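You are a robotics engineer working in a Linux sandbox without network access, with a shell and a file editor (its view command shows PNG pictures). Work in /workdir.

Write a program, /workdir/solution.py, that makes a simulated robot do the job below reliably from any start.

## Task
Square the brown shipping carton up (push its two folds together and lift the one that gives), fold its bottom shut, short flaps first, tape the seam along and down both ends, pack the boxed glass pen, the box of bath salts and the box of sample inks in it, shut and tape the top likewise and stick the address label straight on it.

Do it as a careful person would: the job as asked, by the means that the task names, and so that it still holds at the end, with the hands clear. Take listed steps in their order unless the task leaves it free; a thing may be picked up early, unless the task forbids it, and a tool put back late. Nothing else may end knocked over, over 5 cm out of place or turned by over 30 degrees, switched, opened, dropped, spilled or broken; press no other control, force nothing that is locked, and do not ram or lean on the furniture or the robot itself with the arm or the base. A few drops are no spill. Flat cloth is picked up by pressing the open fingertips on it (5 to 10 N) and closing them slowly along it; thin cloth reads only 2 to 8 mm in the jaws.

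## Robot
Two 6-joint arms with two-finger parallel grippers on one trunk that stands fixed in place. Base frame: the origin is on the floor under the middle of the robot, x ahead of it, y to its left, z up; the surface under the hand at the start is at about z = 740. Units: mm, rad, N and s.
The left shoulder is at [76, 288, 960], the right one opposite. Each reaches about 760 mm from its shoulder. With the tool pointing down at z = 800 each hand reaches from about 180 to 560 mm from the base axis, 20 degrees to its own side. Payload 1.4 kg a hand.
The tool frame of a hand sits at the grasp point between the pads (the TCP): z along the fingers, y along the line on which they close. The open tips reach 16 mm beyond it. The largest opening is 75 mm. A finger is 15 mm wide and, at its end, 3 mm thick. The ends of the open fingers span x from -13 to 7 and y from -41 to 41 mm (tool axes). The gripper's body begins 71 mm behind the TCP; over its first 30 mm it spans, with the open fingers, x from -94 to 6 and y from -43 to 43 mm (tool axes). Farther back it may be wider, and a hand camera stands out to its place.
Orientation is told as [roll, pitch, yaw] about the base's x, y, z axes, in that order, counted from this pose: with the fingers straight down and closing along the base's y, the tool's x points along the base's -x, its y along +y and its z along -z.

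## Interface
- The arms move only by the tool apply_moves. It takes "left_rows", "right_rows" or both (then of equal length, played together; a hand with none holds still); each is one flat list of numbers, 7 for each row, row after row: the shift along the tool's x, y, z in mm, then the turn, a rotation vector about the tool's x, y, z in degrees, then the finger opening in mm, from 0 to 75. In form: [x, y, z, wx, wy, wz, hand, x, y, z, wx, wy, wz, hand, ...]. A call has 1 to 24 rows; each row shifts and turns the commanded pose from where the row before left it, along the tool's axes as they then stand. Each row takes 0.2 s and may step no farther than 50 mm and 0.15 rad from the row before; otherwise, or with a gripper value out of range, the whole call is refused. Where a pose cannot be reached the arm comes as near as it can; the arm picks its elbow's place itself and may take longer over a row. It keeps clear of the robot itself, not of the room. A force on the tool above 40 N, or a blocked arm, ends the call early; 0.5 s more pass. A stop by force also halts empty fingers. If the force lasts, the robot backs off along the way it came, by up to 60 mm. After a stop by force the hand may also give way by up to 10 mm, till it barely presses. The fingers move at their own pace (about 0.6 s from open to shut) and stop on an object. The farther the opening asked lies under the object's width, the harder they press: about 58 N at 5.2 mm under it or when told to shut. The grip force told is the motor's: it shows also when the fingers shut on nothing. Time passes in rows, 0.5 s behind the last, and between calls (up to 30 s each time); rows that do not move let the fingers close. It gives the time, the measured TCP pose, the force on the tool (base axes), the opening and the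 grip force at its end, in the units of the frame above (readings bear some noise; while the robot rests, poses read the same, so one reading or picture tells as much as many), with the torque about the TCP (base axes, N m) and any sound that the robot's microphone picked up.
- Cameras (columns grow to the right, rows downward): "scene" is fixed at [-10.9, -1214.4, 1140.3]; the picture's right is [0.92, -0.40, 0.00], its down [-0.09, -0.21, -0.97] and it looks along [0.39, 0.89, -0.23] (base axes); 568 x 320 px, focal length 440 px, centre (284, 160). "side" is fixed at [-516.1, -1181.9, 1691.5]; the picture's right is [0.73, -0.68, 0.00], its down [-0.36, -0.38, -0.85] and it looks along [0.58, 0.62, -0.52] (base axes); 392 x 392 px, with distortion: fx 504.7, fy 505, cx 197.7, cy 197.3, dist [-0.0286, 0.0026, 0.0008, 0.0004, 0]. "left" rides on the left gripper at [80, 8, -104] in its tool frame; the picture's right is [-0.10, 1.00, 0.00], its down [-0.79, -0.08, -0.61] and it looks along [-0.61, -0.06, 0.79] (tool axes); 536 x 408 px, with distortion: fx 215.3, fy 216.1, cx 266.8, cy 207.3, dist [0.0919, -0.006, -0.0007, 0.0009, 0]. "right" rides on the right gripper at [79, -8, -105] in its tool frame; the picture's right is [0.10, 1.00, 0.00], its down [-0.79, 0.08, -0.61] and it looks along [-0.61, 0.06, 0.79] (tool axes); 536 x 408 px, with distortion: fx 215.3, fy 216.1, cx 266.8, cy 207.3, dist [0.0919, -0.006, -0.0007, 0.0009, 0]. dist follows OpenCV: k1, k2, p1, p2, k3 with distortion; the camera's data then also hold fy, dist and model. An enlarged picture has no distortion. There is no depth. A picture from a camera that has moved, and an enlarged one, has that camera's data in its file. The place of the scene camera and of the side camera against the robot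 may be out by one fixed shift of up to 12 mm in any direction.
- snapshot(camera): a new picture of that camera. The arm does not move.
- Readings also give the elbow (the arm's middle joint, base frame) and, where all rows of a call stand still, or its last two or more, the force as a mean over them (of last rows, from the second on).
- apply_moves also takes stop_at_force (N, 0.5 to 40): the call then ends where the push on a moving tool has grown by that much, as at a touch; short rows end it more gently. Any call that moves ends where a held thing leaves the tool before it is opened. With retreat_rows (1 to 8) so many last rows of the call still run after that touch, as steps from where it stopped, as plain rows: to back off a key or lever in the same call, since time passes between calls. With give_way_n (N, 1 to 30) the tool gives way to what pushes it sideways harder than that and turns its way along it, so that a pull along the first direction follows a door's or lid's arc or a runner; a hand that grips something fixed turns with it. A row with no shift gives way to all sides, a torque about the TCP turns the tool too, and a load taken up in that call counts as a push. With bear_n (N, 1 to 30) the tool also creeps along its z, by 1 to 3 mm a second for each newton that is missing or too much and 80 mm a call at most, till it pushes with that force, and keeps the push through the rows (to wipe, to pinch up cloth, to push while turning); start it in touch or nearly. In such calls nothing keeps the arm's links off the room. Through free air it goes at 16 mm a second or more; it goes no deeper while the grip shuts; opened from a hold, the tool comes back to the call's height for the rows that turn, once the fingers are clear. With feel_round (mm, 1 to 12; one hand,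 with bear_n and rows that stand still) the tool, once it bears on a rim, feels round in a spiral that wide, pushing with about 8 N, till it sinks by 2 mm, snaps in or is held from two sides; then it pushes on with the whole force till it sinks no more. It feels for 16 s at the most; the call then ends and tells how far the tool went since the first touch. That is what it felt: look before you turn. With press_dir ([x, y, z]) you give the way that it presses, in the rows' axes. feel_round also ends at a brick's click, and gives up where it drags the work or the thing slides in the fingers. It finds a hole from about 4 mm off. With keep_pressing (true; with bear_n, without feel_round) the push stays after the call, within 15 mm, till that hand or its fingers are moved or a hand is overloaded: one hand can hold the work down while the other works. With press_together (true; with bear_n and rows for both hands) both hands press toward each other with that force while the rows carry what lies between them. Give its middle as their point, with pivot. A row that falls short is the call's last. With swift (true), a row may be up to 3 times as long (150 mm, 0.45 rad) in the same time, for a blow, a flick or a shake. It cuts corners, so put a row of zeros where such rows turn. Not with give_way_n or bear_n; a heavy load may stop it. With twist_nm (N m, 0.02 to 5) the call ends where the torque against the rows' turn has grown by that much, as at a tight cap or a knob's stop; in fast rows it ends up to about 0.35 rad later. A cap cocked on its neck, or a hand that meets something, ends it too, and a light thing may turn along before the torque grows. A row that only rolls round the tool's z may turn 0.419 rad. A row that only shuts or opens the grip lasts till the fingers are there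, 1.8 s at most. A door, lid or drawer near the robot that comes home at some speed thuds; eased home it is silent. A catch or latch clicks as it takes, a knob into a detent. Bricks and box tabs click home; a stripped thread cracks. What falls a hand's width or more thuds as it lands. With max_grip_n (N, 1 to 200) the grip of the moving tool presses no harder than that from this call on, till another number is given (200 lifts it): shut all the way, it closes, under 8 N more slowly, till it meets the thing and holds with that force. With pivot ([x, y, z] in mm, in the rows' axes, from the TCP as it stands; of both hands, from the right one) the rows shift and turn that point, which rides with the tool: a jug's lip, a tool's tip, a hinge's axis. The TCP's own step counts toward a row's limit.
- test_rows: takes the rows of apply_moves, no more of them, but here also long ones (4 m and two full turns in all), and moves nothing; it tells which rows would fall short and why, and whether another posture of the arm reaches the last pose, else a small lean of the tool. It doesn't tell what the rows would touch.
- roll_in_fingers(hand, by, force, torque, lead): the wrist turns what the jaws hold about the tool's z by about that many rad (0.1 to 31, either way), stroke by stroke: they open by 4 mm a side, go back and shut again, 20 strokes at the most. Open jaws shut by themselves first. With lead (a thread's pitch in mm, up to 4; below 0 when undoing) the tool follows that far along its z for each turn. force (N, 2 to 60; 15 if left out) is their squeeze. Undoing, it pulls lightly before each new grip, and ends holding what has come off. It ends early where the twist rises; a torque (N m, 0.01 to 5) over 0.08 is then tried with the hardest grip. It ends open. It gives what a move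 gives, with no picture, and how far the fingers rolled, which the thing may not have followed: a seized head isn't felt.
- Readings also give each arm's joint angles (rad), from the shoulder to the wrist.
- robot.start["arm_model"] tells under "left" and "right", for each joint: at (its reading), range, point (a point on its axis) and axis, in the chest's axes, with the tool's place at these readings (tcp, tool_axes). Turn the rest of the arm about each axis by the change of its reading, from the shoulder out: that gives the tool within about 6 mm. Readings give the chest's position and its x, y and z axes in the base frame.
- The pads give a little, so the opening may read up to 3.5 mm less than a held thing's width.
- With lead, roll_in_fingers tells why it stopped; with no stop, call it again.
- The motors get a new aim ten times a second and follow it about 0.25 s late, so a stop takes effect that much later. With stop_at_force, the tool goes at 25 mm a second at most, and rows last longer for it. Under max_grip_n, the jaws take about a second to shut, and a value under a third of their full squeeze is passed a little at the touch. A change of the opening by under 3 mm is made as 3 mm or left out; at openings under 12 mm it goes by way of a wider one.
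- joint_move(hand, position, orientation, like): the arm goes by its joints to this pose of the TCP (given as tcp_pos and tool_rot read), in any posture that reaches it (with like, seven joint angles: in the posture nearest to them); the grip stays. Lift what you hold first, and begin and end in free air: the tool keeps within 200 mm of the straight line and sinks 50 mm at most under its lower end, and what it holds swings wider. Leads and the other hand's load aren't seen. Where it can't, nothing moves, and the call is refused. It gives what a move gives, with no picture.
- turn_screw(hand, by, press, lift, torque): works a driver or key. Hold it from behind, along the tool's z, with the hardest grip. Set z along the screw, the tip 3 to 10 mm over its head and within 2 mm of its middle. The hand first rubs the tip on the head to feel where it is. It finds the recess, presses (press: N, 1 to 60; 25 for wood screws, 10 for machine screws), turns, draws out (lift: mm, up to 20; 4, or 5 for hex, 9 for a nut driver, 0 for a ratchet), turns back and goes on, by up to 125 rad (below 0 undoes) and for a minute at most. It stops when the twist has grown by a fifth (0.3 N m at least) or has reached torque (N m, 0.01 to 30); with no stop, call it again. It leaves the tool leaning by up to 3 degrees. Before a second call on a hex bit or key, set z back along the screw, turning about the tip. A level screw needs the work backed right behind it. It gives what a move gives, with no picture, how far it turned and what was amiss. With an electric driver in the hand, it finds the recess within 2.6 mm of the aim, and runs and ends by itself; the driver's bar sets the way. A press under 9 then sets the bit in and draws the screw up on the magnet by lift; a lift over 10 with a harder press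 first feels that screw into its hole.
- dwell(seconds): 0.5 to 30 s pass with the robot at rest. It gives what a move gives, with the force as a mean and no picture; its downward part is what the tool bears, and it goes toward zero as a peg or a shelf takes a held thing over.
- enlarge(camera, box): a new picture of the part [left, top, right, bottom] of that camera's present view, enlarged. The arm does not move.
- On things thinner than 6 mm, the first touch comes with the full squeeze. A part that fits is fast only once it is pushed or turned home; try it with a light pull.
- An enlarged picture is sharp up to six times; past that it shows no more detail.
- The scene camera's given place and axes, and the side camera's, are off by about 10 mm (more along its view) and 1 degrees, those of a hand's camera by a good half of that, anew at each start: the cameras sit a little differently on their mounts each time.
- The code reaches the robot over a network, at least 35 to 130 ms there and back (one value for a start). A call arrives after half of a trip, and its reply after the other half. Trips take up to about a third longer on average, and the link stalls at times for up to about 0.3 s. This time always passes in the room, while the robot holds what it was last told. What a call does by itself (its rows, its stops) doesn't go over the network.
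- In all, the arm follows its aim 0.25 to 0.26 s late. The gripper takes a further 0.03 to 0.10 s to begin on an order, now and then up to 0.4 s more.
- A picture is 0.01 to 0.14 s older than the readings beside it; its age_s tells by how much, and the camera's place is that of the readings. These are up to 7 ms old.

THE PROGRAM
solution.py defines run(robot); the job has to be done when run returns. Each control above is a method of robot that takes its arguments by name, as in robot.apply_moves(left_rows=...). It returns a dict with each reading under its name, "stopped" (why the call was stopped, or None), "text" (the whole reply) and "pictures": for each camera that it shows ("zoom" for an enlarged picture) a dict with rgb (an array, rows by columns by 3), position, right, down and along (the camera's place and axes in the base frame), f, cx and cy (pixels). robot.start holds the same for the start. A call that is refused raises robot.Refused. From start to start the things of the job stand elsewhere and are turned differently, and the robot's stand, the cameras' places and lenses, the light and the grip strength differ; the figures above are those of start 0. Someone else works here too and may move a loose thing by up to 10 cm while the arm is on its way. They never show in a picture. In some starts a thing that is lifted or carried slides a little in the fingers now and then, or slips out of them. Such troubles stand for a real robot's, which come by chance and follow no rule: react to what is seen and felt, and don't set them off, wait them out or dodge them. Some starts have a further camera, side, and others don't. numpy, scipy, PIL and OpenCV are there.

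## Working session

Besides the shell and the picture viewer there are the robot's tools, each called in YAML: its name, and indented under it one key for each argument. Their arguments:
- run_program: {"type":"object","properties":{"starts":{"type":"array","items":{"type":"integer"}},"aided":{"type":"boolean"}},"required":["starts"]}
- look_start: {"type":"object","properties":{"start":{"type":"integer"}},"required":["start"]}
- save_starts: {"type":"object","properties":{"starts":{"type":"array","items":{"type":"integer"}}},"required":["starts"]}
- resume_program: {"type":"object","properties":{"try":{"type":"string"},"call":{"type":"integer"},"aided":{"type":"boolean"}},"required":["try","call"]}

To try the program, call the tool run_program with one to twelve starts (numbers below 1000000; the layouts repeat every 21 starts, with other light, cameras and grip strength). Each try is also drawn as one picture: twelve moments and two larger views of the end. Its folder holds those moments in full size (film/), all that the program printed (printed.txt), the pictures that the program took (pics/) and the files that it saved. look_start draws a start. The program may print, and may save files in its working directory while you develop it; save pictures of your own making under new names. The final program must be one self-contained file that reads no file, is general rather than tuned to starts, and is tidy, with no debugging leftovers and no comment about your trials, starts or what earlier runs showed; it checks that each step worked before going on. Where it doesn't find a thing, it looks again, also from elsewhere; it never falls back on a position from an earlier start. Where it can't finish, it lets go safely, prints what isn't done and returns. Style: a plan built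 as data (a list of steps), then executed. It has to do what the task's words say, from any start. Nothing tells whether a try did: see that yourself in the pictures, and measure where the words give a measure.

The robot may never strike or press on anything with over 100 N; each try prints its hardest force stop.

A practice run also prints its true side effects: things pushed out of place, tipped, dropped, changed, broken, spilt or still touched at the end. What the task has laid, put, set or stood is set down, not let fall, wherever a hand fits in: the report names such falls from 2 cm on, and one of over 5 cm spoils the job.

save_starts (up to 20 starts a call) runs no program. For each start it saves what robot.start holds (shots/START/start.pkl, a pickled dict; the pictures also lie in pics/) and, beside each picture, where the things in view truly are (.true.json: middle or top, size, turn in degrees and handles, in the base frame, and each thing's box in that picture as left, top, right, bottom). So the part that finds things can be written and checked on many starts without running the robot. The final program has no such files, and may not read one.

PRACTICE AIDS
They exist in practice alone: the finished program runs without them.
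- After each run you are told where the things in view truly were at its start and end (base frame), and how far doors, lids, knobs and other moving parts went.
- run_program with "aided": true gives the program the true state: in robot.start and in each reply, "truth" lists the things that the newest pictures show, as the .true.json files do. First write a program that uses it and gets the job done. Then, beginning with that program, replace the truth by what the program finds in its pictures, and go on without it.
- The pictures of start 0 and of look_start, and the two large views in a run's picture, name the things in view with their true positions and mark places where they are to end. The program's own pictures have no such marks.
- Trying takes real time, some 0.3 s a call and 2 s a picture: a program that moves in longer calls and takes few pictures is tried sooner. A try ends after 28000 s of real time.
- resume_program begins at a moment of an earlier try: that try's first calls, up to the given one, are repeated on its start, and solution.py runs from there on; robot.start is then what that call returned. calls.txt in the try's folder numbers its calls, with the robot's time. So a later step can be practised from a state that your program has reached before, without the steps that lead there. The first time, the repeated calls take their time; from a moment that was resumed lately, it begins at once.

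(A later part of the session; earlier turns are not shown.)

```bash
cd /workdir && cat src/fit.py && cat /tmp/variants.py && cat tools/gunfit.py
```

```text
def solve(residuals, x, sigma, centre=None, scale=1.0, rounds=6):
    """Robust least squares with a Gaussian prior. Gives the solution and its covariance."""
    x, sigma = np.array(x, float), np.asarray(sigma, float)
    centre = np.zeros(len(x)) if centre is None else np.asarray(centre, float)
    steps = np.diag(np.minimum(sigma, 1.0) * 1e-3)
    for _ in range(rounds):
        r = residuals(x)
        jac = np.column_stack([(residuals(x + s) - r) / s.max() for s in steps])
        step = np.zeros(len(x))
        for _ in range(5):
            weight = 1 / (1 + ((r + jac @ step) / scale) ** 2) / scale ** 2 / 4
            normal = jac.T @ (jac * weight[:, None]) + np.diag(sigma ** -2.0)
            step = -np.linalg.solve(normal, jac.T @ (weight * r) + (x - centre) / sigma ** 2)
        x += step
        if np.abs(step).max() < 0.02:
            break
    return x, np.linalg.inv(normal)


def along(segments, spacing):
    """Evenly spread places on line segments, as segment numbers and fractions."""
    counts = np.maximum(2, np.linalg.norm(segments[:, 1] - segments[:, 0], axis=1) / spacing).astype(int)
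    return np.repeat(np.arange(len(segments)), counts), np.concatenate([(np.arange(n) + 0.5) / n for n in counts])


class Edges:
    """Where the edges of a model are found in a picture.

    Segments are given in the camera's frame. With sign 1 the feature is higher on the right of a segment
    as the picture shows it, with -1 on its left, with 0 on either side. Of two edges, the one nearer to the aim
    is taken, which lies so many pixels to the right."""

    def __init__(self, picture, feature, segments, search, least, sign=1, spacing=5.0, hidden=None, aim=0):
        self.picture = picture
        index, part = along(segments, spacing)
        a, b = segments[index, 0], segments[index, 1]
        points = a + part[:, None] * (b - a)
        pixels = picture.project(points)
        tangent = picture.project(points + 0.01 * (b - a)) - pixels
        tangent /= np.linalg.norm(tangent, axis=1, keepdims=True) + 1e-9
        normal = tangent[:, ::-1] * [-1, 1]
        seen = picture.inside(pixels, 4) & (points[:, 2] > 15) & picture.clear(pixels)
        if hidden is not None:
            seen &= ~hidden(points, index)
        offsets = np.arange(-search - 1.5, search + 1.6, 0.5)
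        line = pixels[:, None] + offsets[None, :, None] * normal[:, None]
        profile = sum(sample(feature, line + k * tangent[:, None]) for k in (-1.2, 0, 1.2)) / 3
        slope = gaussian_filter1d(profile, 1.4, axis=1, order=1) * 2
        sign = np.broadcast_to(sign, len(segments))[index, None]
        slope = np.where(sign == 0, np.abs(slope), slope * sign)
        slope[~picture.clear(line)] = 0
        peak = (slope[:, 3:-3] >= slope[:, 2:-4]) & (slope[:, 3:-3] >= slope[:, 4:-2])
        score = np.minimum(slope[:, 3:-3], 4 * least) + 0.05 * slope[:, 3:-3]
        j = np.argmax(peak * score * (1 - 0.4 * np.abs(offsets[3:-3] - aim) / search), axis=1) + 3
        k = np.arange(len(j))
        before, here, after = slope[k, j - 1], slope[k, j], slope[k, j + 1]
        shift = offsets[j] + 0.25 * np.clip((before - after) / np.minimum(before - 2 * here + after, -1e-6), -1, 1)
        found = seen & (here > least) & peak[k, j - 3]
        self.expected = np.bincount(index[seen], minlength=len(segments))
        self.index, self.part, self.normal = index[found], part[found], normal[found]
        self.pixels = (pixels + shift[:, None] * normal)[found]

    def residuals(self, segments):
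        a, b = segments[self.index, 0], segments[self.index, 1]
        pixels = self.picture.project(a + self.part[:, None] * (b - a)) if len(a) else self.pixels
        return ((pixels - self.pixels) * self.normal).sum(axis=1)

    def support(self, segments, within=1.0):
        """For each segment, how many of its places lie on an edge."""
        return np.bincount(self.index[np.abs(self.residuals(segments)) < within], minlength=len(self.expected))


def chain_of(points):
    points = np.asarray(points, float)
    return np.stack([points[:-1], points[1:]], axis=1)


Fit = namedtuple("Fit", "x share count spread")


class Outline:
    """The outer outline of a group of boxes as a picture shows it, with the boxes on its right.

    Parts of it that lie behind the other boxes, or within so many pixels of another part, are left out."""

    def __init__(self, picture, boxes, others=(), apart=2.0):
        self.picture, self.boxes, self.others, self.apart = picture, boxes, others, apart
        self.eye, shared = picture.frame[:3, 3], np.equal(*SIGNS[BOX_EDGES.T])
        picks = []
        for k, box in enumerate(boxes):
            facing = SIGNS[BOX_EDGES[:, 0]] * apply(inv(box.frame), self.eye) > box.half
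            rim = BOX_EDGES[(facing & shared).sum(axis=1) == 1]
            a, b = (box.corners() - self.eye)[rim.T]
            picks.append(8 * k + np.where((np.cross(a, b) @ (box.frame[:3, 3] - self.eye) > 0)[:, None], rim, rim[:, ::-1]))
        self.picks = np.vstack(picks)
        self.segments = self.moved(np.vstack([box.corners() for box in boxes]))
        self.outward = unit(np.cross(self.segments[:, 1], self.segments[:, 0]))

    def moved(self, corners):
        """Its segments in the camera's frame, for other places of the boxes' corners."""
        return apply(inv(self.picture.frame), corners[self.picks])

    def hidden(self, points, index):
        pixel = self.outward[index] * np.linalg.norm(points, axis=1, keepdims=True) / self.picture.focal[0]
        rays = (points + np.multiply.outer([0.5, self.apart], pixel)) @ self.picture.frame[:3, :3].T
        return np.any([np.isfinite(box.entry(self.eye, rays)) for box in self.boxes]
                      + [box.entry(self.eye, rays) < 1 for box in self.others], axis=(0, 1))

    def flanks(self, offset, spacing):
        """Points of the base frame so many mm inside and outside of the outline."""
        index, part = along(self.segments, spacing)
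        points = self.segments[index, 0] + part[:, None] * (self.segments[index, 1] - self.segments[index, 0])
        keep = ~self.hidden(points, index)
        return apply(self.picture.frame, points[keep] + np.multiply.outer([-offset, offset], self.outward[index[keep]]))


def sweep(pictures, colour, shape, frames, reach, step, plane=(X, Y)):
    """The frame at which a shape's outline fits a colour best, among these and their shifts in a plane."""
    grid = np.arange(-reach, reach + 0.1, step)
    shifts = np.stack(np.meshgrid(grid, grid), axis=-1).reshape(-1, 2) @ np.array(plane)
    scores = np.zeros((len(frames), len(shifts)))
    for picture in pictures:
        like = cv2.GaussianBlur(picture.like(colour), (0, 0), 1.5)
        for k, frame in enumerate(frames):
            boxes = shape(frame)
            spacing = np.clip(max(box.half.max() for box in boxes) / 5, 8, 30)
            points = Outline(picture, boxes).flanks(0.7 * step, spacing)[:, None] + shifts[:, None]
            pixels = picture.pixels(points)
            u, v = np.moveaxis(np.clip(pixels.round().astype(int), 0, [picture.width - 1, picture.height - 1]), -1, 0)
            scores[k] += (np.subtract(*like[v, u]) * picture.clear(pixels).all(axis=0)).sum(axis=1)
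    k, shift = np.unravel_index(scores.argmax(), scores.shape)
    return shifted(frames[k], shifts[shift])


def fit_outline(pictures, colour, shape, spread, others=(), searches=(9, 5, 3)):
    """Lays the outline of shape(x) on the edges of a colour. x is expected near 0, within its spread."""
    x = np.zeros(len(spread))
    for search in searches:
        outlines = [Outline(picture, shape(x), others, search) for picture in pictures]
        found = [Edges(o.picture, o.picture.like(colour), o.segments, search, 0.06, hidden=o.hidden) for o in outlines]

        def residuals(x):
            corners = np.vstack([box.corners() for box in shape(x)])
            return np.concatenate([edges.residuals(outline.moved(corners)) for outline, edges in zip(outlines, found)])
        x, covariance = solve(residuals, x, spread, scale=search / 3, rounds=3)
    count = (np.abs(residuals(x)) < 2.5).sum()
    return Fit(x, count / max(sum(edges.expected.sum() for edges in found), 1), count, np.sqrt(np.diag(covariance)))
def fit2(pictures, shapes, spread, others=(), searches=(9, 5, 3)):
    x = np.zeros(len(spread))
    for search in searches:
        outlines = [(colour, Outline(picture, boxes, others, search)) for picture in pictures for colour, boxes in shapes(x).items()]
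        found = [Edges(o.picture, o.picture.like(colour), o.segments, search, 0.06, hidden=o.hidden) for colour, o in outlines]
        def residuals(x):
            corners = {colour: np.vstack([box.corners() for box in boxes]) for colour, boxes in shapes(x).items()}
            return np.concatenate([edges.residuals(outline.moved(corners[colour])) for (colour, outline), edges in zip(outlines, found)])
        x, covariance = solve(residuals, x, spread, scale=search / 3, rounds=3)
    count = (np.abs(residuals(x)) < 2.5).sum()
    fit2.last=(outlines,found,residuals(x))
    return Fit(x, count / max(sum(edges.expected.sum() for edges in found), 1), count, np.sqrt(np.diag(covariance)))
def both(frame,r1=36.2,r2=54,z2=23,n=12): return {'red':disc(frame@pose([38,9,0]),r1,25,26,n),'card':disc(frame@pose([38,9,0]),r2,z2-1,z2,n)}
# chains of in-hand measurements of the gun, redone with variants; cached pictures
import sys
exec(open('/workdir/tools/lib.py').read())
from multiprocessing import Pool
gun=Gun()
def chains(d):
    out=[]; zero={int(l.split()[0]) for l in open(d+'/log.txt') if '  grasp0 tape' in l}
    for f in sorted(glob.glob(d+'/cases/*_grasp.pkl')):
        c=load(f)
        if c['name']!='tape gun': continue
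        n=int(f[-14:-10]); c['n']=n; c['p']=load(f'{d}/looks/{c["looks"][0]:04d}.pkl')
        if n in zero: out.append([])
        if out: out[-1].append(c)
    return out
class R:
    def __init__(s,p): s.p=p
    def look(s,arm): return s.p
def redo(chain,grasp_of):
    gun.grasp=chain[0]['before']; gun.seen_grasp=None; res=[]
    for c in chain:
        c['p'].likes={}
        g=grasp_of(Sight(R(c['p'])),None,gun); old=gun.grasp if gun.seen_grasp is None else gun.seen_grasp
        d=None if g is None else inv(g)@old
        res.append(None if g is None else np.r_[d[[0,2],3],np.degrees(logm(d[:3,:3]))[1]])
        if c is chain[0]: gun.seen_grasp=g
        elif g is not None and gun.seen_grasp is not None and not np.less(gap(g,gun.seen_grasp),(2.5,1.5)).all(): gun.seen_grasp=g
    return res
exec(open('/tmp/variants.py').read())
def one(d):
    return [(d[14:],[c['n'] for c in ch],ch[0]['before'][0,0]<0 if False else bool(abs(ch[0]['before'][0,3]+34)<6),{k:redo(ch,v) for k,v in V.items()}) for ch in chains(d)]
if __name__=='__main__':
    with Pool(2) as p: rows=[r for rs in p.map(one,[d for pat in sys.argv[1:] for d in sorted(glob.glob('/workdir/runs/'+pat))]) for r in rs]
    pickle.dump(rows,open('/tmp/gunrows.pkl','wb'))
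    for k in V:
      for nose in (True,False):
        firsts=[r[3][k][0] for r in rows if r[2]==nose]; later=[x for r in rows if r[2]==nose and r[3][k][0] is not None for x in r[3][k][1:]]
        f=np.array([x for x in firsts if x is not None]); l=np.array([x for x in later if x is not None])
        print(k,'nose' if nose else 'tail','first unseen',sum(x is None for x in firsts),'/',len(firsts),'median',np.median(f,0).round(1),'mad',np.median(np.abs(f-np.median(f,0)),0).round(2),'| later unseen',sum(x is None for x in later),'/',len(later),'median',np.median(l,0).round(2),'p50',np.percentile(np.abs(l),50,0).round(2),'p85',np.percentile(np.abs(l),85,0).round(2))
    for r in rows:
        for i,n in enumerate(r[1]):
            xs=[r[3][k][i] for k in V]
            if r[2] and i and any(x is None or np.abs(x).max()>3.5 for x in xs): print(r[0],n,*[str(None if x is None else x.round(1).tolist()).ljust(22) for x in xs])
```

```bash
cd /workdir && cat src/things.py src/carrying.py && cat tools/sub.py
```

```text
# ----------------------------------------------------------------------------------------------------------------------
# Loose things
# ----------------------------------------------------------------------------------------------------------------------


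class Thing:
    """A loose thing. Its frame lies in its middle, with x along it and z up as it lies on the table.

    Its grasp is the pose of the tool that holds it, in its frame."""

    yaws = np.arange(0, 180, 15)

    def __init__(self, name, colour, parts, weight, width, squeeze):
        self.name, self.colour, self.parts = name, colour, np.array(parts, float)
        self.weight, self.width, self.squeeze = weight, width, squeeze
        self.size = self.parts[:, 1].max(axis=0) - self.parts[:, 0].min(axis=0)
        self.frame = self.grasp = self.seen_grasp = self.home = None

    def boxes(self, frame):
        return [Box(frame, low, high) for low, high in self.parts]

    def marks(self, frame):
        """The parts that have its colour."""
        return self.boxes(frame)

    def shades(self, frame):
        """Other parts of it, which may hide those."""
        return []

    def balls(self):
        return np.vstack([box.balls(24) for box in self.boxes(np.eye(4))])

    def span(self, frames, way):
        """For frames of it, how far it stretches along a direction."""
        return np.abs(way @ frames[..., :3, :3]) @ self.size

    def lying(self, x, y, yaw):
        return flat(x, y, yaw, TABLE - self.parts[:, 0, 2].min())


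def boxed(name, colour, size, weight):
    return Thing(name, colour, [[np.multiply(size, -0.5), np.multiply(size, 0.5)]], weight, size[1], 15)


class Gun(Thing):
    """The tape gun as it lies on its side: x points to its nose, y to its roll."""

    yaws = np.arange(0, 360, 15)

    def __init__(self):
        parts = [[[-153, -29, -16], [-15, -5, 16]], [[-12, -42, -29], [90, 58, 29]], [[90, -60, -29], [152, -18, 29]]]
        super().__init__("tape gun", "red", parts, 5.6, 22, 200)

    def marks(self, frame):
        return disc(frame @ pose([38, 9, 0]), 36.2, 25, 26, 8) + [Box(frame, [-153, -28, -15.7], [-22, -7, 15.7])]

    def shades(self, frame):
        return disc(frame @ pose([38, 9, 0]), 54, -26, 23, 4)

    def balls(self):
        roll = [[39 + 33 * np.cos(a), 8 + 33 * np.sin(a), z, 22] for a in np.arange(8) * np.pi / 4 for z in (-10, 10)]
        nose = [[x, y, z, 15] for x, y in ((140, -48), (115, -28), (130, -25)) for z in (-16, 16)]
        return np.array(roll + nose + [[x, -17, 0, 17] for x in range(-138, -10, 20)], float)


def disc(frame, radius, low, high, count):
    """Boxes that together make a round slab."""
    half = radius * np.tan(np.pi / 2 / count)
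    return [Box(nudged(frame, [0, 0, 180 * k / count]), [-radius, -half, low], [radius, half, high]) for k in range(count)]


class Label(Thing):
    """The label on its feeder, with x pointing away from the end that juts out."""

    yaws = np.arange(-48, 49, 12)

    def __init__(self):
        super().__init__("label", "white", [[[-35, -60, -75], [85, 60, 0]], [[-58, -39, -3], [0, 39, 1]]], 0, 0, 200)

    def marks(self, frame):
        return [Box(frame, [-57, -38, -0.2], [57, 38, 0.2])]


def gun_grasp(toward_nose, lean, roll=0.0):
    """A grasp of the gun's handle from above, with the hand's camera toward its nose or away from it."""
    if toward_nose:
        return pose([-34, -17, -8], rot(Y, lean) @ axes(-Z, X))
    return pose([-50 - 0.7 * abs(lean - 30), -17, -7 + abs(roll) / 8], rot(X, -roll) @ rot(Y, -lean) @ DOWN)


def box_grasp(thing, flipped=False, lean=0.0, roll=0.0, off_centre=0.0, depth=15.0):
    """A grasp across a box from above, with the hand's camera toward its x or, flipped, away from it."""
    turned, height = rot(Z, 180 * flipped), max(thing.size[2] - depth, 22 + 0.5 * abs(roll))
    return pose(turned @ [off_centre, 0, height - thing.size[2] / 2], turned @ rot(X, roll) @ rot(Y, lean) @ axes(-Z, X))
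# ----------------------------------------------------------------------------------------------------------------------
# Taking things and setting them down
# ----------------------------------------------------------------------------------------------------------------------

HOVER = 60 * Z


def load_of(thing, grasp):
    return dict(held=moved(inv(grasp), thing.balls()), middle=inv(grasp)[:3, 3], weight=thing.weight, thickness=thing.width)


class Carrying:
    """Takes things and sets them down."""

    def __init__(self, rig, sight):
        self.rig, self.sight, self.loads, self.lost = rig, sight, {}, []

    def rate(self, arm, thing, frames, grasps, spare=16):
        """For each frame of the thing and each grasp, how awkward it is to take it there or to set it down."""
        tools = np.reshape(frames, (-1, 1, 4, 4)) @ np.reshape(grasps, (-1, 4, 4))
        costs, other = np.zeros(tools.shape[:2]), self.rig.other(arm)
        scene = dict(ignore=(thing.name, "table", "arm"), grip=min(thing.width + spare, 75), touched=[TABLE_TOP, other.hand_box(PARKED[other.name], 12)])
        for above in (0 * Z, HOVER):
            qs, slack = arm.chain.inverse(pose(above) @ tools)
            free = np.full(len(qs), -1.0)
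            if (slack > 0).any():
                free[slack > 0] = self.rig.clearance(arm, qs[slack > 0], **scene)
            costs += np.where(free > 2, 60 * np.maximum(0.3 - slack, 0) ** 2 + 0.01 * np.maximum(25 - free, 0) ** 2, np.inf).reshape(costs.shape)
        return costs

    def room_at(self, thing, frames):
        """For frames of a thing, how far it would be from all others; below 0 where it would not lie safely on the table."""
        balls, frames = thing.balls(), np.array(frames)
        centres = balls[:, :3] @ frames[:, :3, :3].transpose(0, 2, 1) + frames[:, None, :3, 3]
        room = np.min([(box.distance(centres) - balls[:, 3]).min(axis=1) for box in self.rig.besides(thing.name) + TRUNK], axis=0)
        return np.where(self.sight.on_table(frames[:, :3, 3], 40) & (self.sight.on_table(centres, 5).mean(axis=1) > 0.75), room, -50)

    def plan_move(self, arm, thing, grasps, grasp_costs, spots, spot_costs):
        """The best grasp with which to take the thing to one of these spots, and that spot; or None."""
        here = self.rate(arm, thing, thing.frame, grasps)[0] + grasp_costs
        usable = np.argsort(here)[:min(np.isfinite(here).sum(), 16)]
        room, spots = self.room_at(thing, spots), np.array(spots)
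        spot_costs = np.where(room > 10, spot_costs + 0.005 * np.maximum(45 - room, 0) ** 2, np.inf)
        free = np.argsort(spot_costs)[:min(np.isfinite(spot_costs).sum(), 600)]
        if not len(usable) or not len(free):
            return None
        costs = self.rate(arm, thing, spots[free], np.array(grasps)[usable]) + here[usable] + spot_costs[free, None]
        spot, grasp = np.unravel_index(costs.argmin(), costs.shape)
        return (grasps[usable[grasp]], spots[free[spot]]) if np.isfinite(costs.min()) else None

    def hover(self, arm, thing, grasp):
        """Takes the open hand over the thing, and follows it till two looks agree on where it lies."""
        rig = self.rig
        for _ in range(5):
            spare = first((spare if np.isfinite(self.rate(arm, thing, thing.frame, grasp, spare)) else None for spare in (34, 24, 16)),
                          f"the {thing.name} no longer lies as the grasp needs it")
            rig.fingers({arm: min(thing.width + spare, 75)})
            rig.travel(arm, pose(HOVER) @ thing.frame @ grasp)
            rig.settle(arm)
            if self.sight.relook(arm, thing):
                return
        raise Trouble(f"the {thing.name} does not stay where it is seen")

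    def take(self, arm, thing, grasp):
        rig = self.rig
        rig.park(rig.other(arm))
        self.hover(arm, thing, grasp)
        at, opening = thing.frame @ grasp, arm.grip
        thing.home = thing.frame if thing.home is None else thing.home
        rig.straight({arm: [shifted(at, 0.7 * HOVER), shifted(at, 12 * Z)]}, step=15)
        if rig.settle(arm):
            rig.straight({arm: at}, rows=2)
            rig.settle(arm, within=1.5)
            rig.fingers({arm: 0}, max_grip_n=thing.squeeze)
        if arm.grip or not -5 < arm.width + 1 - thing.width < 5 + 25 * abs(at[2, 1]):
            rig.fingers({arm: opening}, max_grip_n=200)
            rig.straight({arm: shifted(at, HOVER)})
            self.sight.relook(arm, thing)
            raise Trouble(f"the hand has missed the {thing.name}")
        self.hold(arm, thing, inv(thing.frame) @ arm.tool)
        thing.seen_grasp = None
        thing.seen_grasp = self.sight.grasp_of(arm, thing)
        rig.straight({arm: shifted(at, HOVER)}, step=12)

    def hold(self, arm, thing, grasp):
        self.loads[arm], thing.grasp = thing, grasp
        self.rig.obstacles.pop(thing.name, None)
        vars(arm).update(load_of(thing, grasp))

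    def regard(self, arm):
        """Looks whether the load has slid in the fingers, and tells so."""
        thing = self.loads[arm]
        seen = None if thing.seen_grasp is None else self.sight.grasp_of(arm, thing)
        if seen is None or np.less(gap(seen, thing.seen_grasp), (2.5, 1.5)).all():
            return False
        self.hold(arm, thing, thing.grasp @ inv(thing.seen_grasp) @ seen)
        thing.seen_grasp = seen
        return True

    def let_go(self, arm, spare):
        arm.unload()
        arm.relax()
        self.rig.fingers({arm: min(self.loads.pop(arm).width + spare, 75)}, max_grip_n=200)

    def set_down(self, arm, frame):
        rig, thing = self.rig, self.loads[arm]
        rig.travel(arm, pose(HOVER) @ frame @ thing.grasp)
        self.regard(arm)
        at = frame @ thing.grasp
        rig.straight({arm: [shifted(at, 0.8 * HOVER), shifted(at, 8 * Z)]}, step=15)
        rig.settle(arm)
        rig.straight({arm: at}, {arm: -(thing.weight + 1) * Z}, rows=4, at=arm.middle)
        self.let_go(arm, 20)
        self.sight.place(thing, frame)
        rig.straight({arm: shifted(at, HOVER)}, step=15)
        self.sight.relook(arm, thing)

    def move(self, arm, thing, *choices):
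        """Takes a thing to one of many spots, and tells whether it can. The choices are the arguments of plan_move."""
        plan = self.plan_move(arm, thing, *choices)
        if plan:
            self.take(arm, thing, plan[0])
            self.set_down(arm, plan[1])
        return bool(plan)

    def plan_drag(self, arm, thing, grasps, grasp_costs):
        """The way of the fingertips that drag a box by its top to where the hand can take it, or None."""
        shifts = np.mgrid[-150:61:30, -120:121:30, 0:1].reshape(3, -1).T
        frames = np.array([shifted(thing.frame, shift) for shift in shifts])
        costs = (self.rate(arm, thing, frames, grasps, 34) + grasp_costs).min(axis=1) + np.linalg.norm(shifts, axis=1) / 20
        for k in np.argsort(costs)[:np.isfinite(costs).sum()]:
            stages = [thing.frame, *line([thing.frame, frames[k]])]
            room, tops = self.room_at(thing, stages), [apply(stage, thing.size / 2 * Z) for stage in stages]
            points = np.array([tops[0] + 25 * Z, *tops, tops[-1] + 25 * Z])
            way = room.min() >= min(room[0], 3) and self.rig.plan(arm, **fingertip_layers(points, np.tile(Z, (len(points), 1)), 40),
                                                                  grip=0, ignore=(thing.name, "arm"), room=3)
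            if way:
                return way
        return None

    def drag(self, arm, thing, grasps, grasp_costs):
        rig = self.rig
        rig.park(rig.other(arm))
        self.sight.inspect(arm, thing)
        way = first([self.plan_drag(arm, thing, grasps, grasp_costs)], f"the hand cannot get at the {thing.name}")
        shift = way.poses[-1, :3, 3] - way.poses[0, :3, 3]
        rig.fingers({arm: 0})
        rig.travel(arm, way.qs[0])
        rig.settle(arm)
        rig.straight({arm: way.poses[[1, 1]]}, {arm: [0 * Z, -4 * Z]}, rows=3)
        rig.straight({arm: way.poses[2:-1]}, {arm: 2 * unit(shift + 1e-6) - 4 * Z}, step=8)
        self.sight.place(thing, shifted(thing.frame, shift))
        rig.straight({arm: way.poses[-2:]}, rows=3)
        self.sight.inspect(arm, thing)

    def recover(self):
        """Backs the hands off. Sets down what they hold where they took it, and finds what has slipped out of them."""
        rig = self.rig
        rig.call("dwell", seconds=1)
        for arm, thing in list(self.loads.items()):
            if arm.has_lost_load():
                self.let_go(arm, 75)
                self.lost.append(thing)
                thing.frame = thing.lying(*arm.tool[:2, 3], 0)
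        for arm in rig.arms:
            rig.withdraw(arm)
        for arm, thing in list(self.loads.items()):
            self.set_down(arm, thing.frame)
        while self.lost:
            self.sight.search(self.lost[0])
            self.lost.pop(0)
def sub(path,*pairs):
    path='/workdir/'+path; s=open(path).read()
    for a,b in pairs:
        assert s.count(a)==1,(path,a,s.count(a)); s=s.replace(a,b)
    open(path,'w').write(s)
```

```bash
cd /workdir && cat src/job.py
```

```text
# ----------------------------------------------------------------------------------------------------------------------
# The job
# ----------------------------------------------------------------------------------------------------------------------

TAPING_GRASPS = [gun_grasp(True, lean) for lean in (-12, -6, 0)]
GUN_CHOICES = {(False, 30): 0, (False, 22): 0.5, (False, 14): 2, (False, 6): 5, (True, -12): 0, (True, -24): 0.3, (True, 0): 0.3, (True, 10): 2,
               (False, 35): 3, (False, 30, 10): 3, (False, 35, 12): 6, (False, 35, 20): 10, (False, 38, 26): 16, (False, 35, -12): 6}
GUN_GRASPS = [gun_grasp(*choice) for choice in GUN_CHOICES], list(GUN_CHOICES.values())
IDEAL_SITES = {SIDE: (410, -200, -5), BOTTOM: (430, -170, 3), TOP: (450, -165, 3)}
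SLANTS = (40, 33)                                                 # by how much the carton may be turned for taping
SHIFTS = np.array(sorted(np.mgrid[-120:121:15, -165:76:15, 0:1].reshape(3, -1).T, key=lambda shift: np.hypot(shift[0], 1.3 * shift[1])))
TURNED_SHIFTS = (SHIFTS[:, None] + np.outer([0, -8, 8], Z)).reshape(-1, 3)
UNSEEN = [Box(pose(), [0, -1100, 0], [1200, 500, TABLE + 80]), Box(pose(), [-300, 420, 0], [1200, 600, 2000]),
          Box(pose([550, 0, TABLE], rot(Y, 22)), [0, -650, 0], [300, 20, 310])]           # kept clear of till the room is known


LEANING, CREASED = 4.5, 40                                        # the angles from which a flap counts as leaning in, and as creased
NO_ROOM = "there is no room to work in"


def shut(carton):
    return carton.folded(WALLS, carton.up, 90)


def roomiest(sites, suits, leeways=(9, 4, 0)):
    """The first of these sites that suits even if the carton misses it by as much as may be."""
    misses = np.array([[1, 0.6, -0.25], [1, 0.6, 0.25], [-1, -0.6, 0]])
    suiting = tee(filter(suits, sites), len(leeways))
    return first((site for leeway, sites in zip(leeways, suiting) for site in sites if all(map(suits, site + leeway * misses))), NO_ROOM)


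class Job:
    """For each step, a method that does it and one that tells whether it is done."""

    def __init__(self, robot):
        rig = self.rig = Rig(robot)
        self.calibration, self.sight, self.hands = Calibration(rig), Sight(rig), Handling(rig)
        self.carrying = Carrying(rig, self.sight)
        self.packing, self.taping, self.labelling = Packing(rig, self.carrying), Taping(rig, self.hands), Labelling(rig, self.hands)
        self.goods = {thing.name: thing for thing in (boxed("pen", "purple", [200, 44, 33], 1.0), boxed("bath salts", "yellow", [100, 55, 40], 2.0),
                                                      boxed("inks", "teal", [80, 52, 45], 1.5))}
        self.gun, self.label = Gun(), Label()
        self.sites, self.slants = {}, {}                           # where the carton is squared and each end closed, how it is taped
        self.stands, self.landings = {}, {}                        # where it can be tumbled, where it shall be when an end has come up
        self.moved, self.packed, self.ends_with_tape, self.attempt = set(), set(), set(), 0
        self.label_laid = self.label_pressed = False
        rig.obstacles["unseen"] = UNSEEN

    def see_carton(self):
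        """The carton, looked at anew if it has been touched."""
        hands = self.hands
        if hands.guesses:
            hands.place_carton(self.sight.find_carton(hands.guesses, hands.bent))
            hands.guesses = []
        return hands.carton

    # Getting to know the place

    def find_mounts(self):
        for arm in self.rig.arms:
            if not arm.mounted and not arm.find_mount(self.rig.look(arm)):
                arm.find_mount(self.sight.scan(arm.name, (250, 600), (-400, 100)))

    def mounts_found(self):
        return all(arm.mounted for arm in self.rig.arms)

    def calibrate(self):
        rig, calibration = self.rig, self.calibration
        for arm in (rig.right, rig.left):
            calibration.add(rig.look(arm))
        for arm in (rig.right, rig.left):
            rig.park(rig.other(arm))
            for _ in range(14):
                if calibration.count(arm) >= 8:
                    break
                view = calibration.next_view(arm) if calibration.views else None
                if view is None:
                    calibration.add(self.sight.scan(arm.name, (250, 700), (-500, 50)))
                else:
                    rig.travel(arm, view)
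                    calibration.add(rig.look(arm))

    def calibrated(self):
        return all(self.calibration.count(arm) >= 7 for arm in self.rig.arms)

    def survey(self):
        sight = self.sight
        pictures = self.calibration.pictures() + [sight.scan(*area) for area in AREAS[:4]]
        carton = lying_carton(self.calibration.carton, 2)
        sight.table = table = find_table(pictures, carton.corners()[:, 0].min())
        self.rig.obstacles["room"] = room_boxes(table, first([find_board(pictures, table)], "the board with the instructions is not found"))
        for thing in [self.label, self.gun, *self.goods.values()]:
            sight.search(thing, pictures)
        self.hands.place_carton(carton)
        self.calibration.views.clear()
        del self.rig.obstacles["unseen"]

    def surveyed(self):
        return self.hands.carton is not None

    # Making room

    def plan_taping(self, carton, grasps=TAPING_GRASPS):
        for grasp in grasps:
            with self.rig.right.supposing(**load_of(self.gun, grasp), grip=self.gun.width), self.rig.without(self.gun.name):
                strip = self.taping.plan(shut(carton), grasp)
            if strip:
                return strip
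        return None

    def plan_closing(self, carton):
        """How to fold the long flaps, where the seam can be taped as well; or None."""
        return self.plan_taping(carton) and self.hands.plan_folding(carton.folded(SHORT_WALLS, carton.up, 90), LONG_FOLD)

    def suits_lying(self, carton):
        """Whether the carton can be squared and stood up from where it lies."""
        hands = self.hands
        return (self.sight.on_table(carton.frame[:3, 3], 70) and hands.plan_bending(carton, raising(2))
                and hands.plan_bending(carton, overbending(64)) and self.plan_tumble(carton, BOTTOM, 3))

    def suits_closing(self, carton, slant, leeway):
        """Whether the standing carton can be closed at its site, also if it stands a little nearer or farther."""
        hands, slanted = self.hands, [carton.at([carton.site[0] + off, carton.site[1], slant]) for off in (0, -leeway, leeway)]
        return (self.sight.on_table(carton.frame[:3, 3], 90) and hands.has_room([carton, *slanted], 10) and all(map(self.plan_taping, slanted))
                and hands.plan_push(carton, slanted[0]) and hands.plan_folding(carton, SHORT_FOLD) and self.plan_closing(slanted[0]))

    def suits_tipping(self, carton):
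        """Whether the carton, with its bottom shut and uppermost, can be laid on its side from where it stands."""
        return self.sight.on_table(carton.frame[:3, 3], 65) and self.plan_tumble(carton, TOP, 1)

    def suits_turning(self, carton):
        """Whether the carton, with its bottom shut, can be stood upright from where it lies."""
        return self.plan_turn(carton, [carton.at(carton.site, TOP)])

    def handover_spots(self, thing):
        """Places where a box may be set down for the right hand, and how awkward they are for it."""
        spots = np.array([thing.lying(x, y, yaw) for x in range(240, 541, 20) for y in range(-40, 181, 20) for yaw in range(0, 360, 15)])
        spots = spots[self.carrying.room_at(thing, spots) > 10]
        return spots, self.carrying.rate(self.rig.right, thing, spots, packing_grasps(thing)).min(axis=1)

    def suits_packing(self, carton, spots):
        """Whether the right hand can pack the carton at its site, with so many places beside it to take each box from."""
        with self.rig.without(carton=carton.boxes()):
            return self.sight.on_table(carton.frame[:3, 3], 85) and self.hands.has_room([carton], 10) and all(
                (self.handover_spots(thing)[1] < 10).sum() >= spots and self.packing.plan(carton, thing, packing_grasps(thing)[0])
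                for thing in self.goods.values())

    def choose_sites(self):
        """Chooses where the carton shall lie and stand, as if the gun and the goods were out of the way."""
        tube, sites, stands = Carton(np.eye(4)), self.sites, self.stands
        tray = tube.folded(WALLS, BOTTOM, 90)
        with self.rig.without(self.gun.name, *self.goods):
            for up, carton in ((TOP, tray), (BOTTOM, tube)):
                choices = ((site, slant, leeway) for leeway in (12, 0) for site in IDEAL_SITES[up] + SHIFTS for slant in SLANTS)
                sites[up], self.slants[up], _ = first((c for c in choices if self.suits_closing(carton.at(c[0], up), *c[1:])), NO_ROOM)
            choices = (site for spots in (14, 2) for site in sites[TOP] + SHIFTS[:90] if self.suits_packing(tray.at(site, TOP), spots))
            self.landings = {BOTTOM: sites[BOTTOM], TOP: first(choices, NO_ROOM)}
            stands[TOP] = roomiest(self.landings[TOP] + TURNED_SHIFTS, lambda site: self.suits_turning(tray.at(site, SIDE)))
            stands[BOTTOM] = roomiest(sites[BOTTOM] + TURNED_SHIFTS, lambda site: self.suits_tipping(tray.at(site, BOTTOM)))
            sites[SIDE] = roomiest(IDEAL_SITES[SIDE] + TURNED_SHIFTS[:300], lambda site: self.suits_lying(tube.at(site, SIDE)), (16, 9, 4, 0))

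    def sites_chosen(self):
        return SIDE in self.sites

    def crowding(self, thing, frames, spare=0):
        """For frames of a thing, by how many mm it reaches into the space that the hands need round the carton, with some to spare."""
        frames, balls, (xs, ys, _) = np.reshape(frames, (-1, 4, 4)), thing.balls(), np.transpose([*self.sites.values(), *self.stands.values(), *self.landings.values()])
        space = Box(pose(), [-500, ys.min() - 330, 0], [xs.max() + 180, ys.max() + 300, 2000])
        centres = balls[:, :3] @ frames[:, :3, :3].transpose(0, 2, 1) + frames[:, None, :3, 3]
        return np.maximum((balls[:, 3] + spare - space.distance(centres)).max(axis=1), 0)

    def crowding_goods(self):
        return [thing for thing in self.goods.values() if thing.name not in self.moved and self.crowding(thing, thing.frame) > 0]

    def move_goods(self, thing, spots, costs, dragging):
        """The left hand takes a box to the best of these spots. Tells whether it can."""
        choices = np.array([(flipped, lean, roll) for flipped in (0, 1) for lean in range(-40, 41, 10) for roll in (0, -8, 8, -15, 15)])
        grasps, awkward = [box_grasp(thing, *choice) for choice in choices], np.abs(choices) ** [1, 1, 3] @ [0, 0.05, 0.007]
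        if dragging and (self.carrying.rate(self.rig.left, thing, thing.frame, grasps) + awkward).min() > 12:
            self.carrying.drag(self.rig.left, thing, grasps, awkward)
        return self.carrying.move(self.rig.left, thing, grasps, awkward, spots, costs)

    def clear_goods(self):
        while self.crowding_goods():
            for dragging, thing in product((False, True), sorted(self.crowding_goods(), key=lambda thing: -thing.frame[1, 3])):
                spots = np.array([thing.lying(x, y, yaw) for x in range(240, 661, 30) for y in range(100, 431, 25) for yaw in range(0, 360, 30)])
                if self.move_goods(thing, spots, self.crowding(thing, spots) / 3 - spots[:, 1, 3] / 60 + thing.span(spots, X) / 60, dragging):
                    self.moved.add(thing.name)
                    break
            else:
                raise Trouble("the goods cannot be moved out of the way")

    def goods_clear(self):
        return not self.crowding_goods()

    def lay_gun_ready(self):
        """Lays the gun out of the way and so that the right hand can take it in the grasp for taping."""
        gun, right = self.gun, self.rig.right
        spots = np.array([gun.lying(x, y, yaw) for x in range(300, 661, 30) for y in range(-800, -439, 30) for yaw in range(0, 360, 12)])
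        costs = self.carrying.rate(right, gun, spots, TAPING_GRASPS).max(axis=1) + self.crowding(gun, spots) / 3 + self.crowding(gun, spots, 80) / 20
        if not self.carrying.move(right, gun, *GUN_GRASPS, spots, costs):
            raise Trouble("the tape gun cannot be laid ready")
        self.moved.add(gun.name)

    def gun_ready(self):
        gun = self.gun
        within_reach = np.isfinite(self.carrying.rate(self.rig.right, gun, gun.frame, TAPING_GRASPS)).all()
        return within_reach and (gun.name in self.moved or not self.crowding(gun, gun.frame))

    def return_gun(self):
        spots = [nudged(self.gun.home, [x, y, yaw]) for x in (0, -12, 12) for y in (0, -12, 12) for yaw in (0, -8, 8)]
        costs = np.array([sum(gap(spot, self.gun.home)) for spot in spots])
        if not self.carrying.move(self.rig.right, self.gun, *GUN_GRASPS, spots, costs):
            raise Trouble("the tape gun cannot be put back")

    def gun_returned(self):
        return self.gun.home is None or np.less(gap(self.gun.frame, self.gun.home), (28, 15)).all()

    # Squaring the carton, and turning it

    def slide(self):
        self.hands.expect(self.hands.carton)
        carton = self.see_carton()
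        goal = lying_carton(bed_of(carton.copy(corner=90).at(self.sites[SIDE])), carton.corner)
        self.hands.slide(first([self.hands.plan_slide(carton, goal)], "the hands cannot slide the carton"))

    def slid(self):
        carton = self.see_carton()
        near = np.less(gap(bed_of(carton), bed_of(carton.copy(corner=90).at(self.sites[SIDE]))), np.multiply([20, 6], 1 + self.attempt / 2)).all()
        return near and (self.attempt > 2 or self.suits_lying(lying_carton(bed_of(carton), 90)))

    def bend(self, phases):
        carton = self.see_carton()
        self.hands.bend(first([self.hands.plan_bending(carton, phases(carton.corner))], "the hands cannot reach the carton's folds"))

    def open_up(self):
        if self.see_carton().corner < 8 and not self.slid():
            self.slide()
        self.bend(raising)

    def opened_up(self):
        return self.see_carton().corner > 50

    def square(self):
        self.bend(overbending if self.opened_up() else raising)

    def squared(self):
        return self.see_carton().corner > 85

    def slanted(self, end):
        return np.r_[self.sites[end][:2], self.slants[end]]

    def bring_nearer(self, site):
        """Pushes the standing carton toward a site or, where no push helps, carries it there."""
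        def remoteness(carton):
            return np.linalg.norm((carton.site - site) * [1, 1, 2])

        hands, carton = self.hands, self.hands.carton
        goals = [carton.at(site + shift) for shift in SHIFTS[:13]]
        pushes = filter(None, (hands.plan_push(carton, goal) for goal in goals))
        push = next((push for push in pushes if remoteness(push.stages[-1]) < 0.85 * remoteness(carton)), None)
        if push:
            hands.push(push)
        else:
            hands.tumble(first((hands.plan_tumble(carton, goal) for goal in goals), "the hands cannot move the carton"))

    def arrange(self, planner, site):
        """Brings the standing carton to a site, or near it to where the planner has a plan for it, and gives that plan."""
        def suits(site):
            there = carton.at(site)
            with self.rig.without(carton=there.boxes()):
                return self.sight.on_table(there.frame[:3, 3], 80) and self.hands.has_room([there]) and planner(there)

        for attempt in range(7):
            carton = self.see_carton()
            near = (np.abs(carton.site - site) < np.multiply([20, 20, 7], 1 + attempt / 3 + self.attempt / 2)).all()
            plan = near and planner(carton)
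            if plan:
                return plan
            if near or not suits(site):
                site = roomiest(site + TURNED_SHIFTS, suits, (8, 0))
            self.bring_nearer(site)
        raise Trouble("the carton does not come to where the hands can work on it")

    def plan_turn(self, carton, goals):
        """How to tumble the carton so that it lands as the first of these goals that it can, or None."""
        return next(filter(None, (self.hands.plan_tumble(carton, goal) for goal in goals if self.sight.on_table(goal.frame[:3, 3], 85))), None)

    def plan_tumble(self, carton, toward, choices=13):
        """How to give the carton the next quarter turn toward having an end uppermost, or None."""
        stand, landing = self.stands[toward], self.landings[toward]
        if carton.up == SIDE:
            sites = [*np.linspace(landing, stand, int(np.linalg.norm(landing - stand) / 20), False), *stand + SHIFTS[:choices]]
            goals = (carton.at(site, toward) for site in sites)
        else:
            goals = (goal for site in stand + SHIFTS[:choices] for goal in [carton.at(site, SIDE)] if toward == BOTTOM or self.suits_turning(goal))
        return self.plan_turn(carton, goals)

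    def turn_over(self, up):
        """Tumbles the carton by quarter turns till this end of it is uppermost. Where need be, it is taken for quite square."""
        def planner(carton):
            return self.plan_tumble(carton, up) or self.plan_tumble(carton.copy(corner=90), up)

        for _ in range(2):
            carton = self.see_carton()
            if carton.up == SIDE and not self.squared():
                self.square()
            elif carton.up == SIDE:
                on_the_spot = (self.plan_turn(shape, (shape.at(site, up) for site in carton.site + TURNED_SHIFTS[:90]))
                               for shape in (carton, carton.copy(corner=90)))
                self.hands.tumble(planner(carton) or first(on_the_spot, "the hands cannot turn the carton over"))
            elif carton.up != up:
                self.hands.tumble(self.arrange(planner, self.stands[carton.up]))

    def turned_over(self, up):
        return self.see_carton().up == up

    # Closing an end

    def flap_angles(self, walls, end):
        return [self.see_carton().flaps[wall, end] for wall in walls]

    def fold_short_flaps(self, end):
        """Long flaps that lean in catch the short ones while these stand upright, and are then bent out first."""
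        def fold(creasing):
            return self.hands.fold(self.arrange(partial(self.hands.plan_folding, creasing=creasing), self.sites[end]))

        def upright():
            return min(self.flap_angles(SHORT_WALLS, end)) < LEANING * 3

        caught = self.attempt < 2 and upright() and max(self.flap_angles(LONG_WALLS, end)) > LEANING
        if caught or (not fold(SHORT_FOLD) and upright()):
            fold(SPREADING)

    def short_flaps_folded(self, end):
        return min(self.flap_angles(SHORT_WALLS, end)) > 82

    def fold_long_flaps(self, end):
        folded = self.hands.fold(self.arrange(self.plan_closing, self.slanted(end)))
        if not folded and max(self.flap_angles(LONG_WALLS, end)) < CREASED / 2:
            self.fold_short_flaps(end)

    def long_flaps_folded(self, end):
        return min(self.flap_angles(LONG_WALLS, end)) > CREASED

    def tape(self, end):
        rig, gun = self.rig, self.gun
        if not self.long_flaps_folded(end):
            self.fold_long_flaps(end)
        if not self.gun_ready():
            self.lay_gun_ready()
        self.carrying.take(rig.right, gun, self.arrange(self.plan_taping, self.slanted(end)).grasp)
        for _ in range(2):
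            self.carrying.regard(rig.right)
            strip = first([self.plan_taping(self.hands.carton, [gun.grasp])], "the gun cannot be drawn over the carton")
            rig.travel(rig.right, strip.start)
        self.ends_with_tape.add(end)
        self.taping.tape(strip, shut(self.hands.carton))
        self.carrying.set_down(rig.right, gun.frame)

    def taped(self, end):
        """The tape tells better than the carton's outline whether the flaps are shut; where the two differ, it is measured anew."""
        hands, seems_shut = self.hands, min(self.flap_angles(LONG_WALLS, end)) > 80
        taped = end in self.ends_with_tape and self.sight.taped(hands.carton, lenient=self.attempt > 1)
        if taped:
            hands.place_carton(shut(hands.carton))
        if taped != seems_shut:
            hands.expect(hands.carton.folded(LONG_WALLS, end, 90 if taped else SET * 90))
        return taped

    # Packing and labelling

    def pack(self, name):
        thing, right, carrying = self.goods[name], self.rig.right, self.carrying
        grasps = packing_grasps(thing)
        self.arrange(partial(self.packing.plan, thing=thing, grasp=grasps[0]), self.landings[TOP])
        if carrying.rate(right, thing, thing.frame, grasps).min() > 10:
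            if not self.move_goods(thing, *self.handover_spots(thing), True):
                raise Trouble(f"the left hand cannot pass the {name} to the right one")
        carrying.take(right, thing, grasps[carrying.rate(right, thing, thing.frame, grasps).argmin()])
        self.packing.lower(self.hands.carton, thing)
        self.hands.expect(self.hands.carton)
        if self.sight.inside(right, thing, self.hands.carton):
            self.packed.add(name)
        else:
            self.sight.search(thing)

    def is_packed(self, name):
        return name in self.packed

    def stick_label(self):
        rig, label, labelling = self.rig, self.label, self.labelling
        if self.label_laid and self.label_on_carton() is None:
            self.sight.search(label)
            self.label_laid = self.label_pressed = False
        if not self.label_laid:
            self.arrange(partial(labelling.plan, label=label.frame), self.slanted(TOP))
            rig.park(rig.right)
            self.sight.inspect(rig.left, label)
            plan = first([labelling.plan(self.hands.carton, label.frame)], "the label cannot be reached")
            labelling.take(plan.take)
            self.label_laid = True
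            labelling.lay(plan.lay, plan.pin)
        self.hands.expect(self.hands.carton)
        labelling.dab(*first([labelling.plan_dabbing(self.hands.carton)], "the label cannot be pressed on"))
        self.label_pressed = True

    def label_on_carton(self):
        """By how many degrees the label on the carton is askew, or None where it isn't seen there."""
        spot = seam_of(self.see_carton()) @ LABEL_SPOT
        for arm, elevations in product(self.rig.arms[::-1], ((60, 88), (40, 65))):
            frame = found_near(self.label, [self.rig.watch(arm, self.label.marks(spot)[0].corners(), (180, 260), elevations)], spot, 30)
            self.note("label seen", frame is not None and gap(frame, spot))
            if frame is not None:
                return gap(frame, spot)[1]
        return None

    def labelled(self):
        askew = self.label_on_carton() if self.label_pressed else None
        return askew is not None and askew < 10

    def let_go(self):
        self.carrying.recover()

    def hands_empty(self):
        return not self.carrying.loads

    def clear_hands(self):
        for arm in self.rig.arms:
            self.rig.park(arm)

    def hands_clear(self):
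        return all(np.abs(arm.q - PARKED[arm.name]).max() < 0.3 for arm in self.rig.arms)


Step = namedtuple("Step", "name do done arguments", defaults=[()])
TRIES = 5


def closing(name, end):
    return [Step(f"fold the short flaps of the {name}", Job.fold_short_flaps, Job.short_flaps_folded, [end]),
            Step(f"fold the long flaps of the {name}", Job.fold_long_flaps, Job.long_flaps_folded, [end]),
            Step(f"tape the {name}", Job.tape, Job.taped, [end])]


TIDYING = [Step("set down what the hands hold", Job.let_go, Job.hands_empty),
           Step("put the tape gun back", Job.return_gun, Job.gun_returned),
           Step("take the hands clear", Job.clear_hands, Job.hands_clear)]
PLAN = [Step("find how the cameras sit on the hands", Job.find_mounts, Job.mounts_found),
        Step("find the carton and calibrate the arms on it", Job.calibrate, Job.calibrated),
        Step("find the table and the things on it", Job.survey, Job.surveyed),
        Step("choose where to work", Job.choose_sites, Job.sites_chosen),
        Step("move the goods out of the way", Job.clear_goods, Job.goods_clear),
        Step("lay the tape gun ready", Job.lay_gun_ready, Job.gun_ready),
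        Step("slide the flat carton to its site", Job.slide, Job.slid),
        Step("push the carton's folds together", Job.open_up, Job.opened_up),
        Step("square the carton", Job.square, Job.squared),
        Step("stand the carton bottom up", Job.turn_over, Job.turned_over, [BOTTOM]),
        *closing("bottom", BOTTOM),
        Step("stand the carton upright", Job.turn_over, Job.turned_over, [TOP]),
        *(Step(f"pack the {name}", Job.pack, Job.is_packed, [name]) for name in SEATS),
        *closing("top", TOP),
        Step("stick the label on", Job.stick_label, Job.labelled)]


def work(job, step):
    """Does a step until its check is passed. Tells whether it was."""
    troubled, job.rig.wariness = False, 0.0
    for attempt in range(TRIES + 1):
        try:
            if troubled:
                job.carrying.recover()
            job.attempt, job.rig.squeeze, troubled = attempt, 1.5 * attempt * troubled, False
            if step.done(job, *step.arguments):
                return True
            if attempt < TRIES:
                step.do(job, *step.arguments)
        except Exception as trouble:
            print(f"{step.name}: {trouble}")
            troubled = True
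    return False


def run(robot):
    job, undone = Job(robot), list(PLAN)
    while undone and work(job, undone[0]):
        undone.pop(0)
    undone += [step for step in TIDYING if not work(job, step)]
    print("Not done: " + "; ".join(step.name for step in undone) if undone else "Done.")
```

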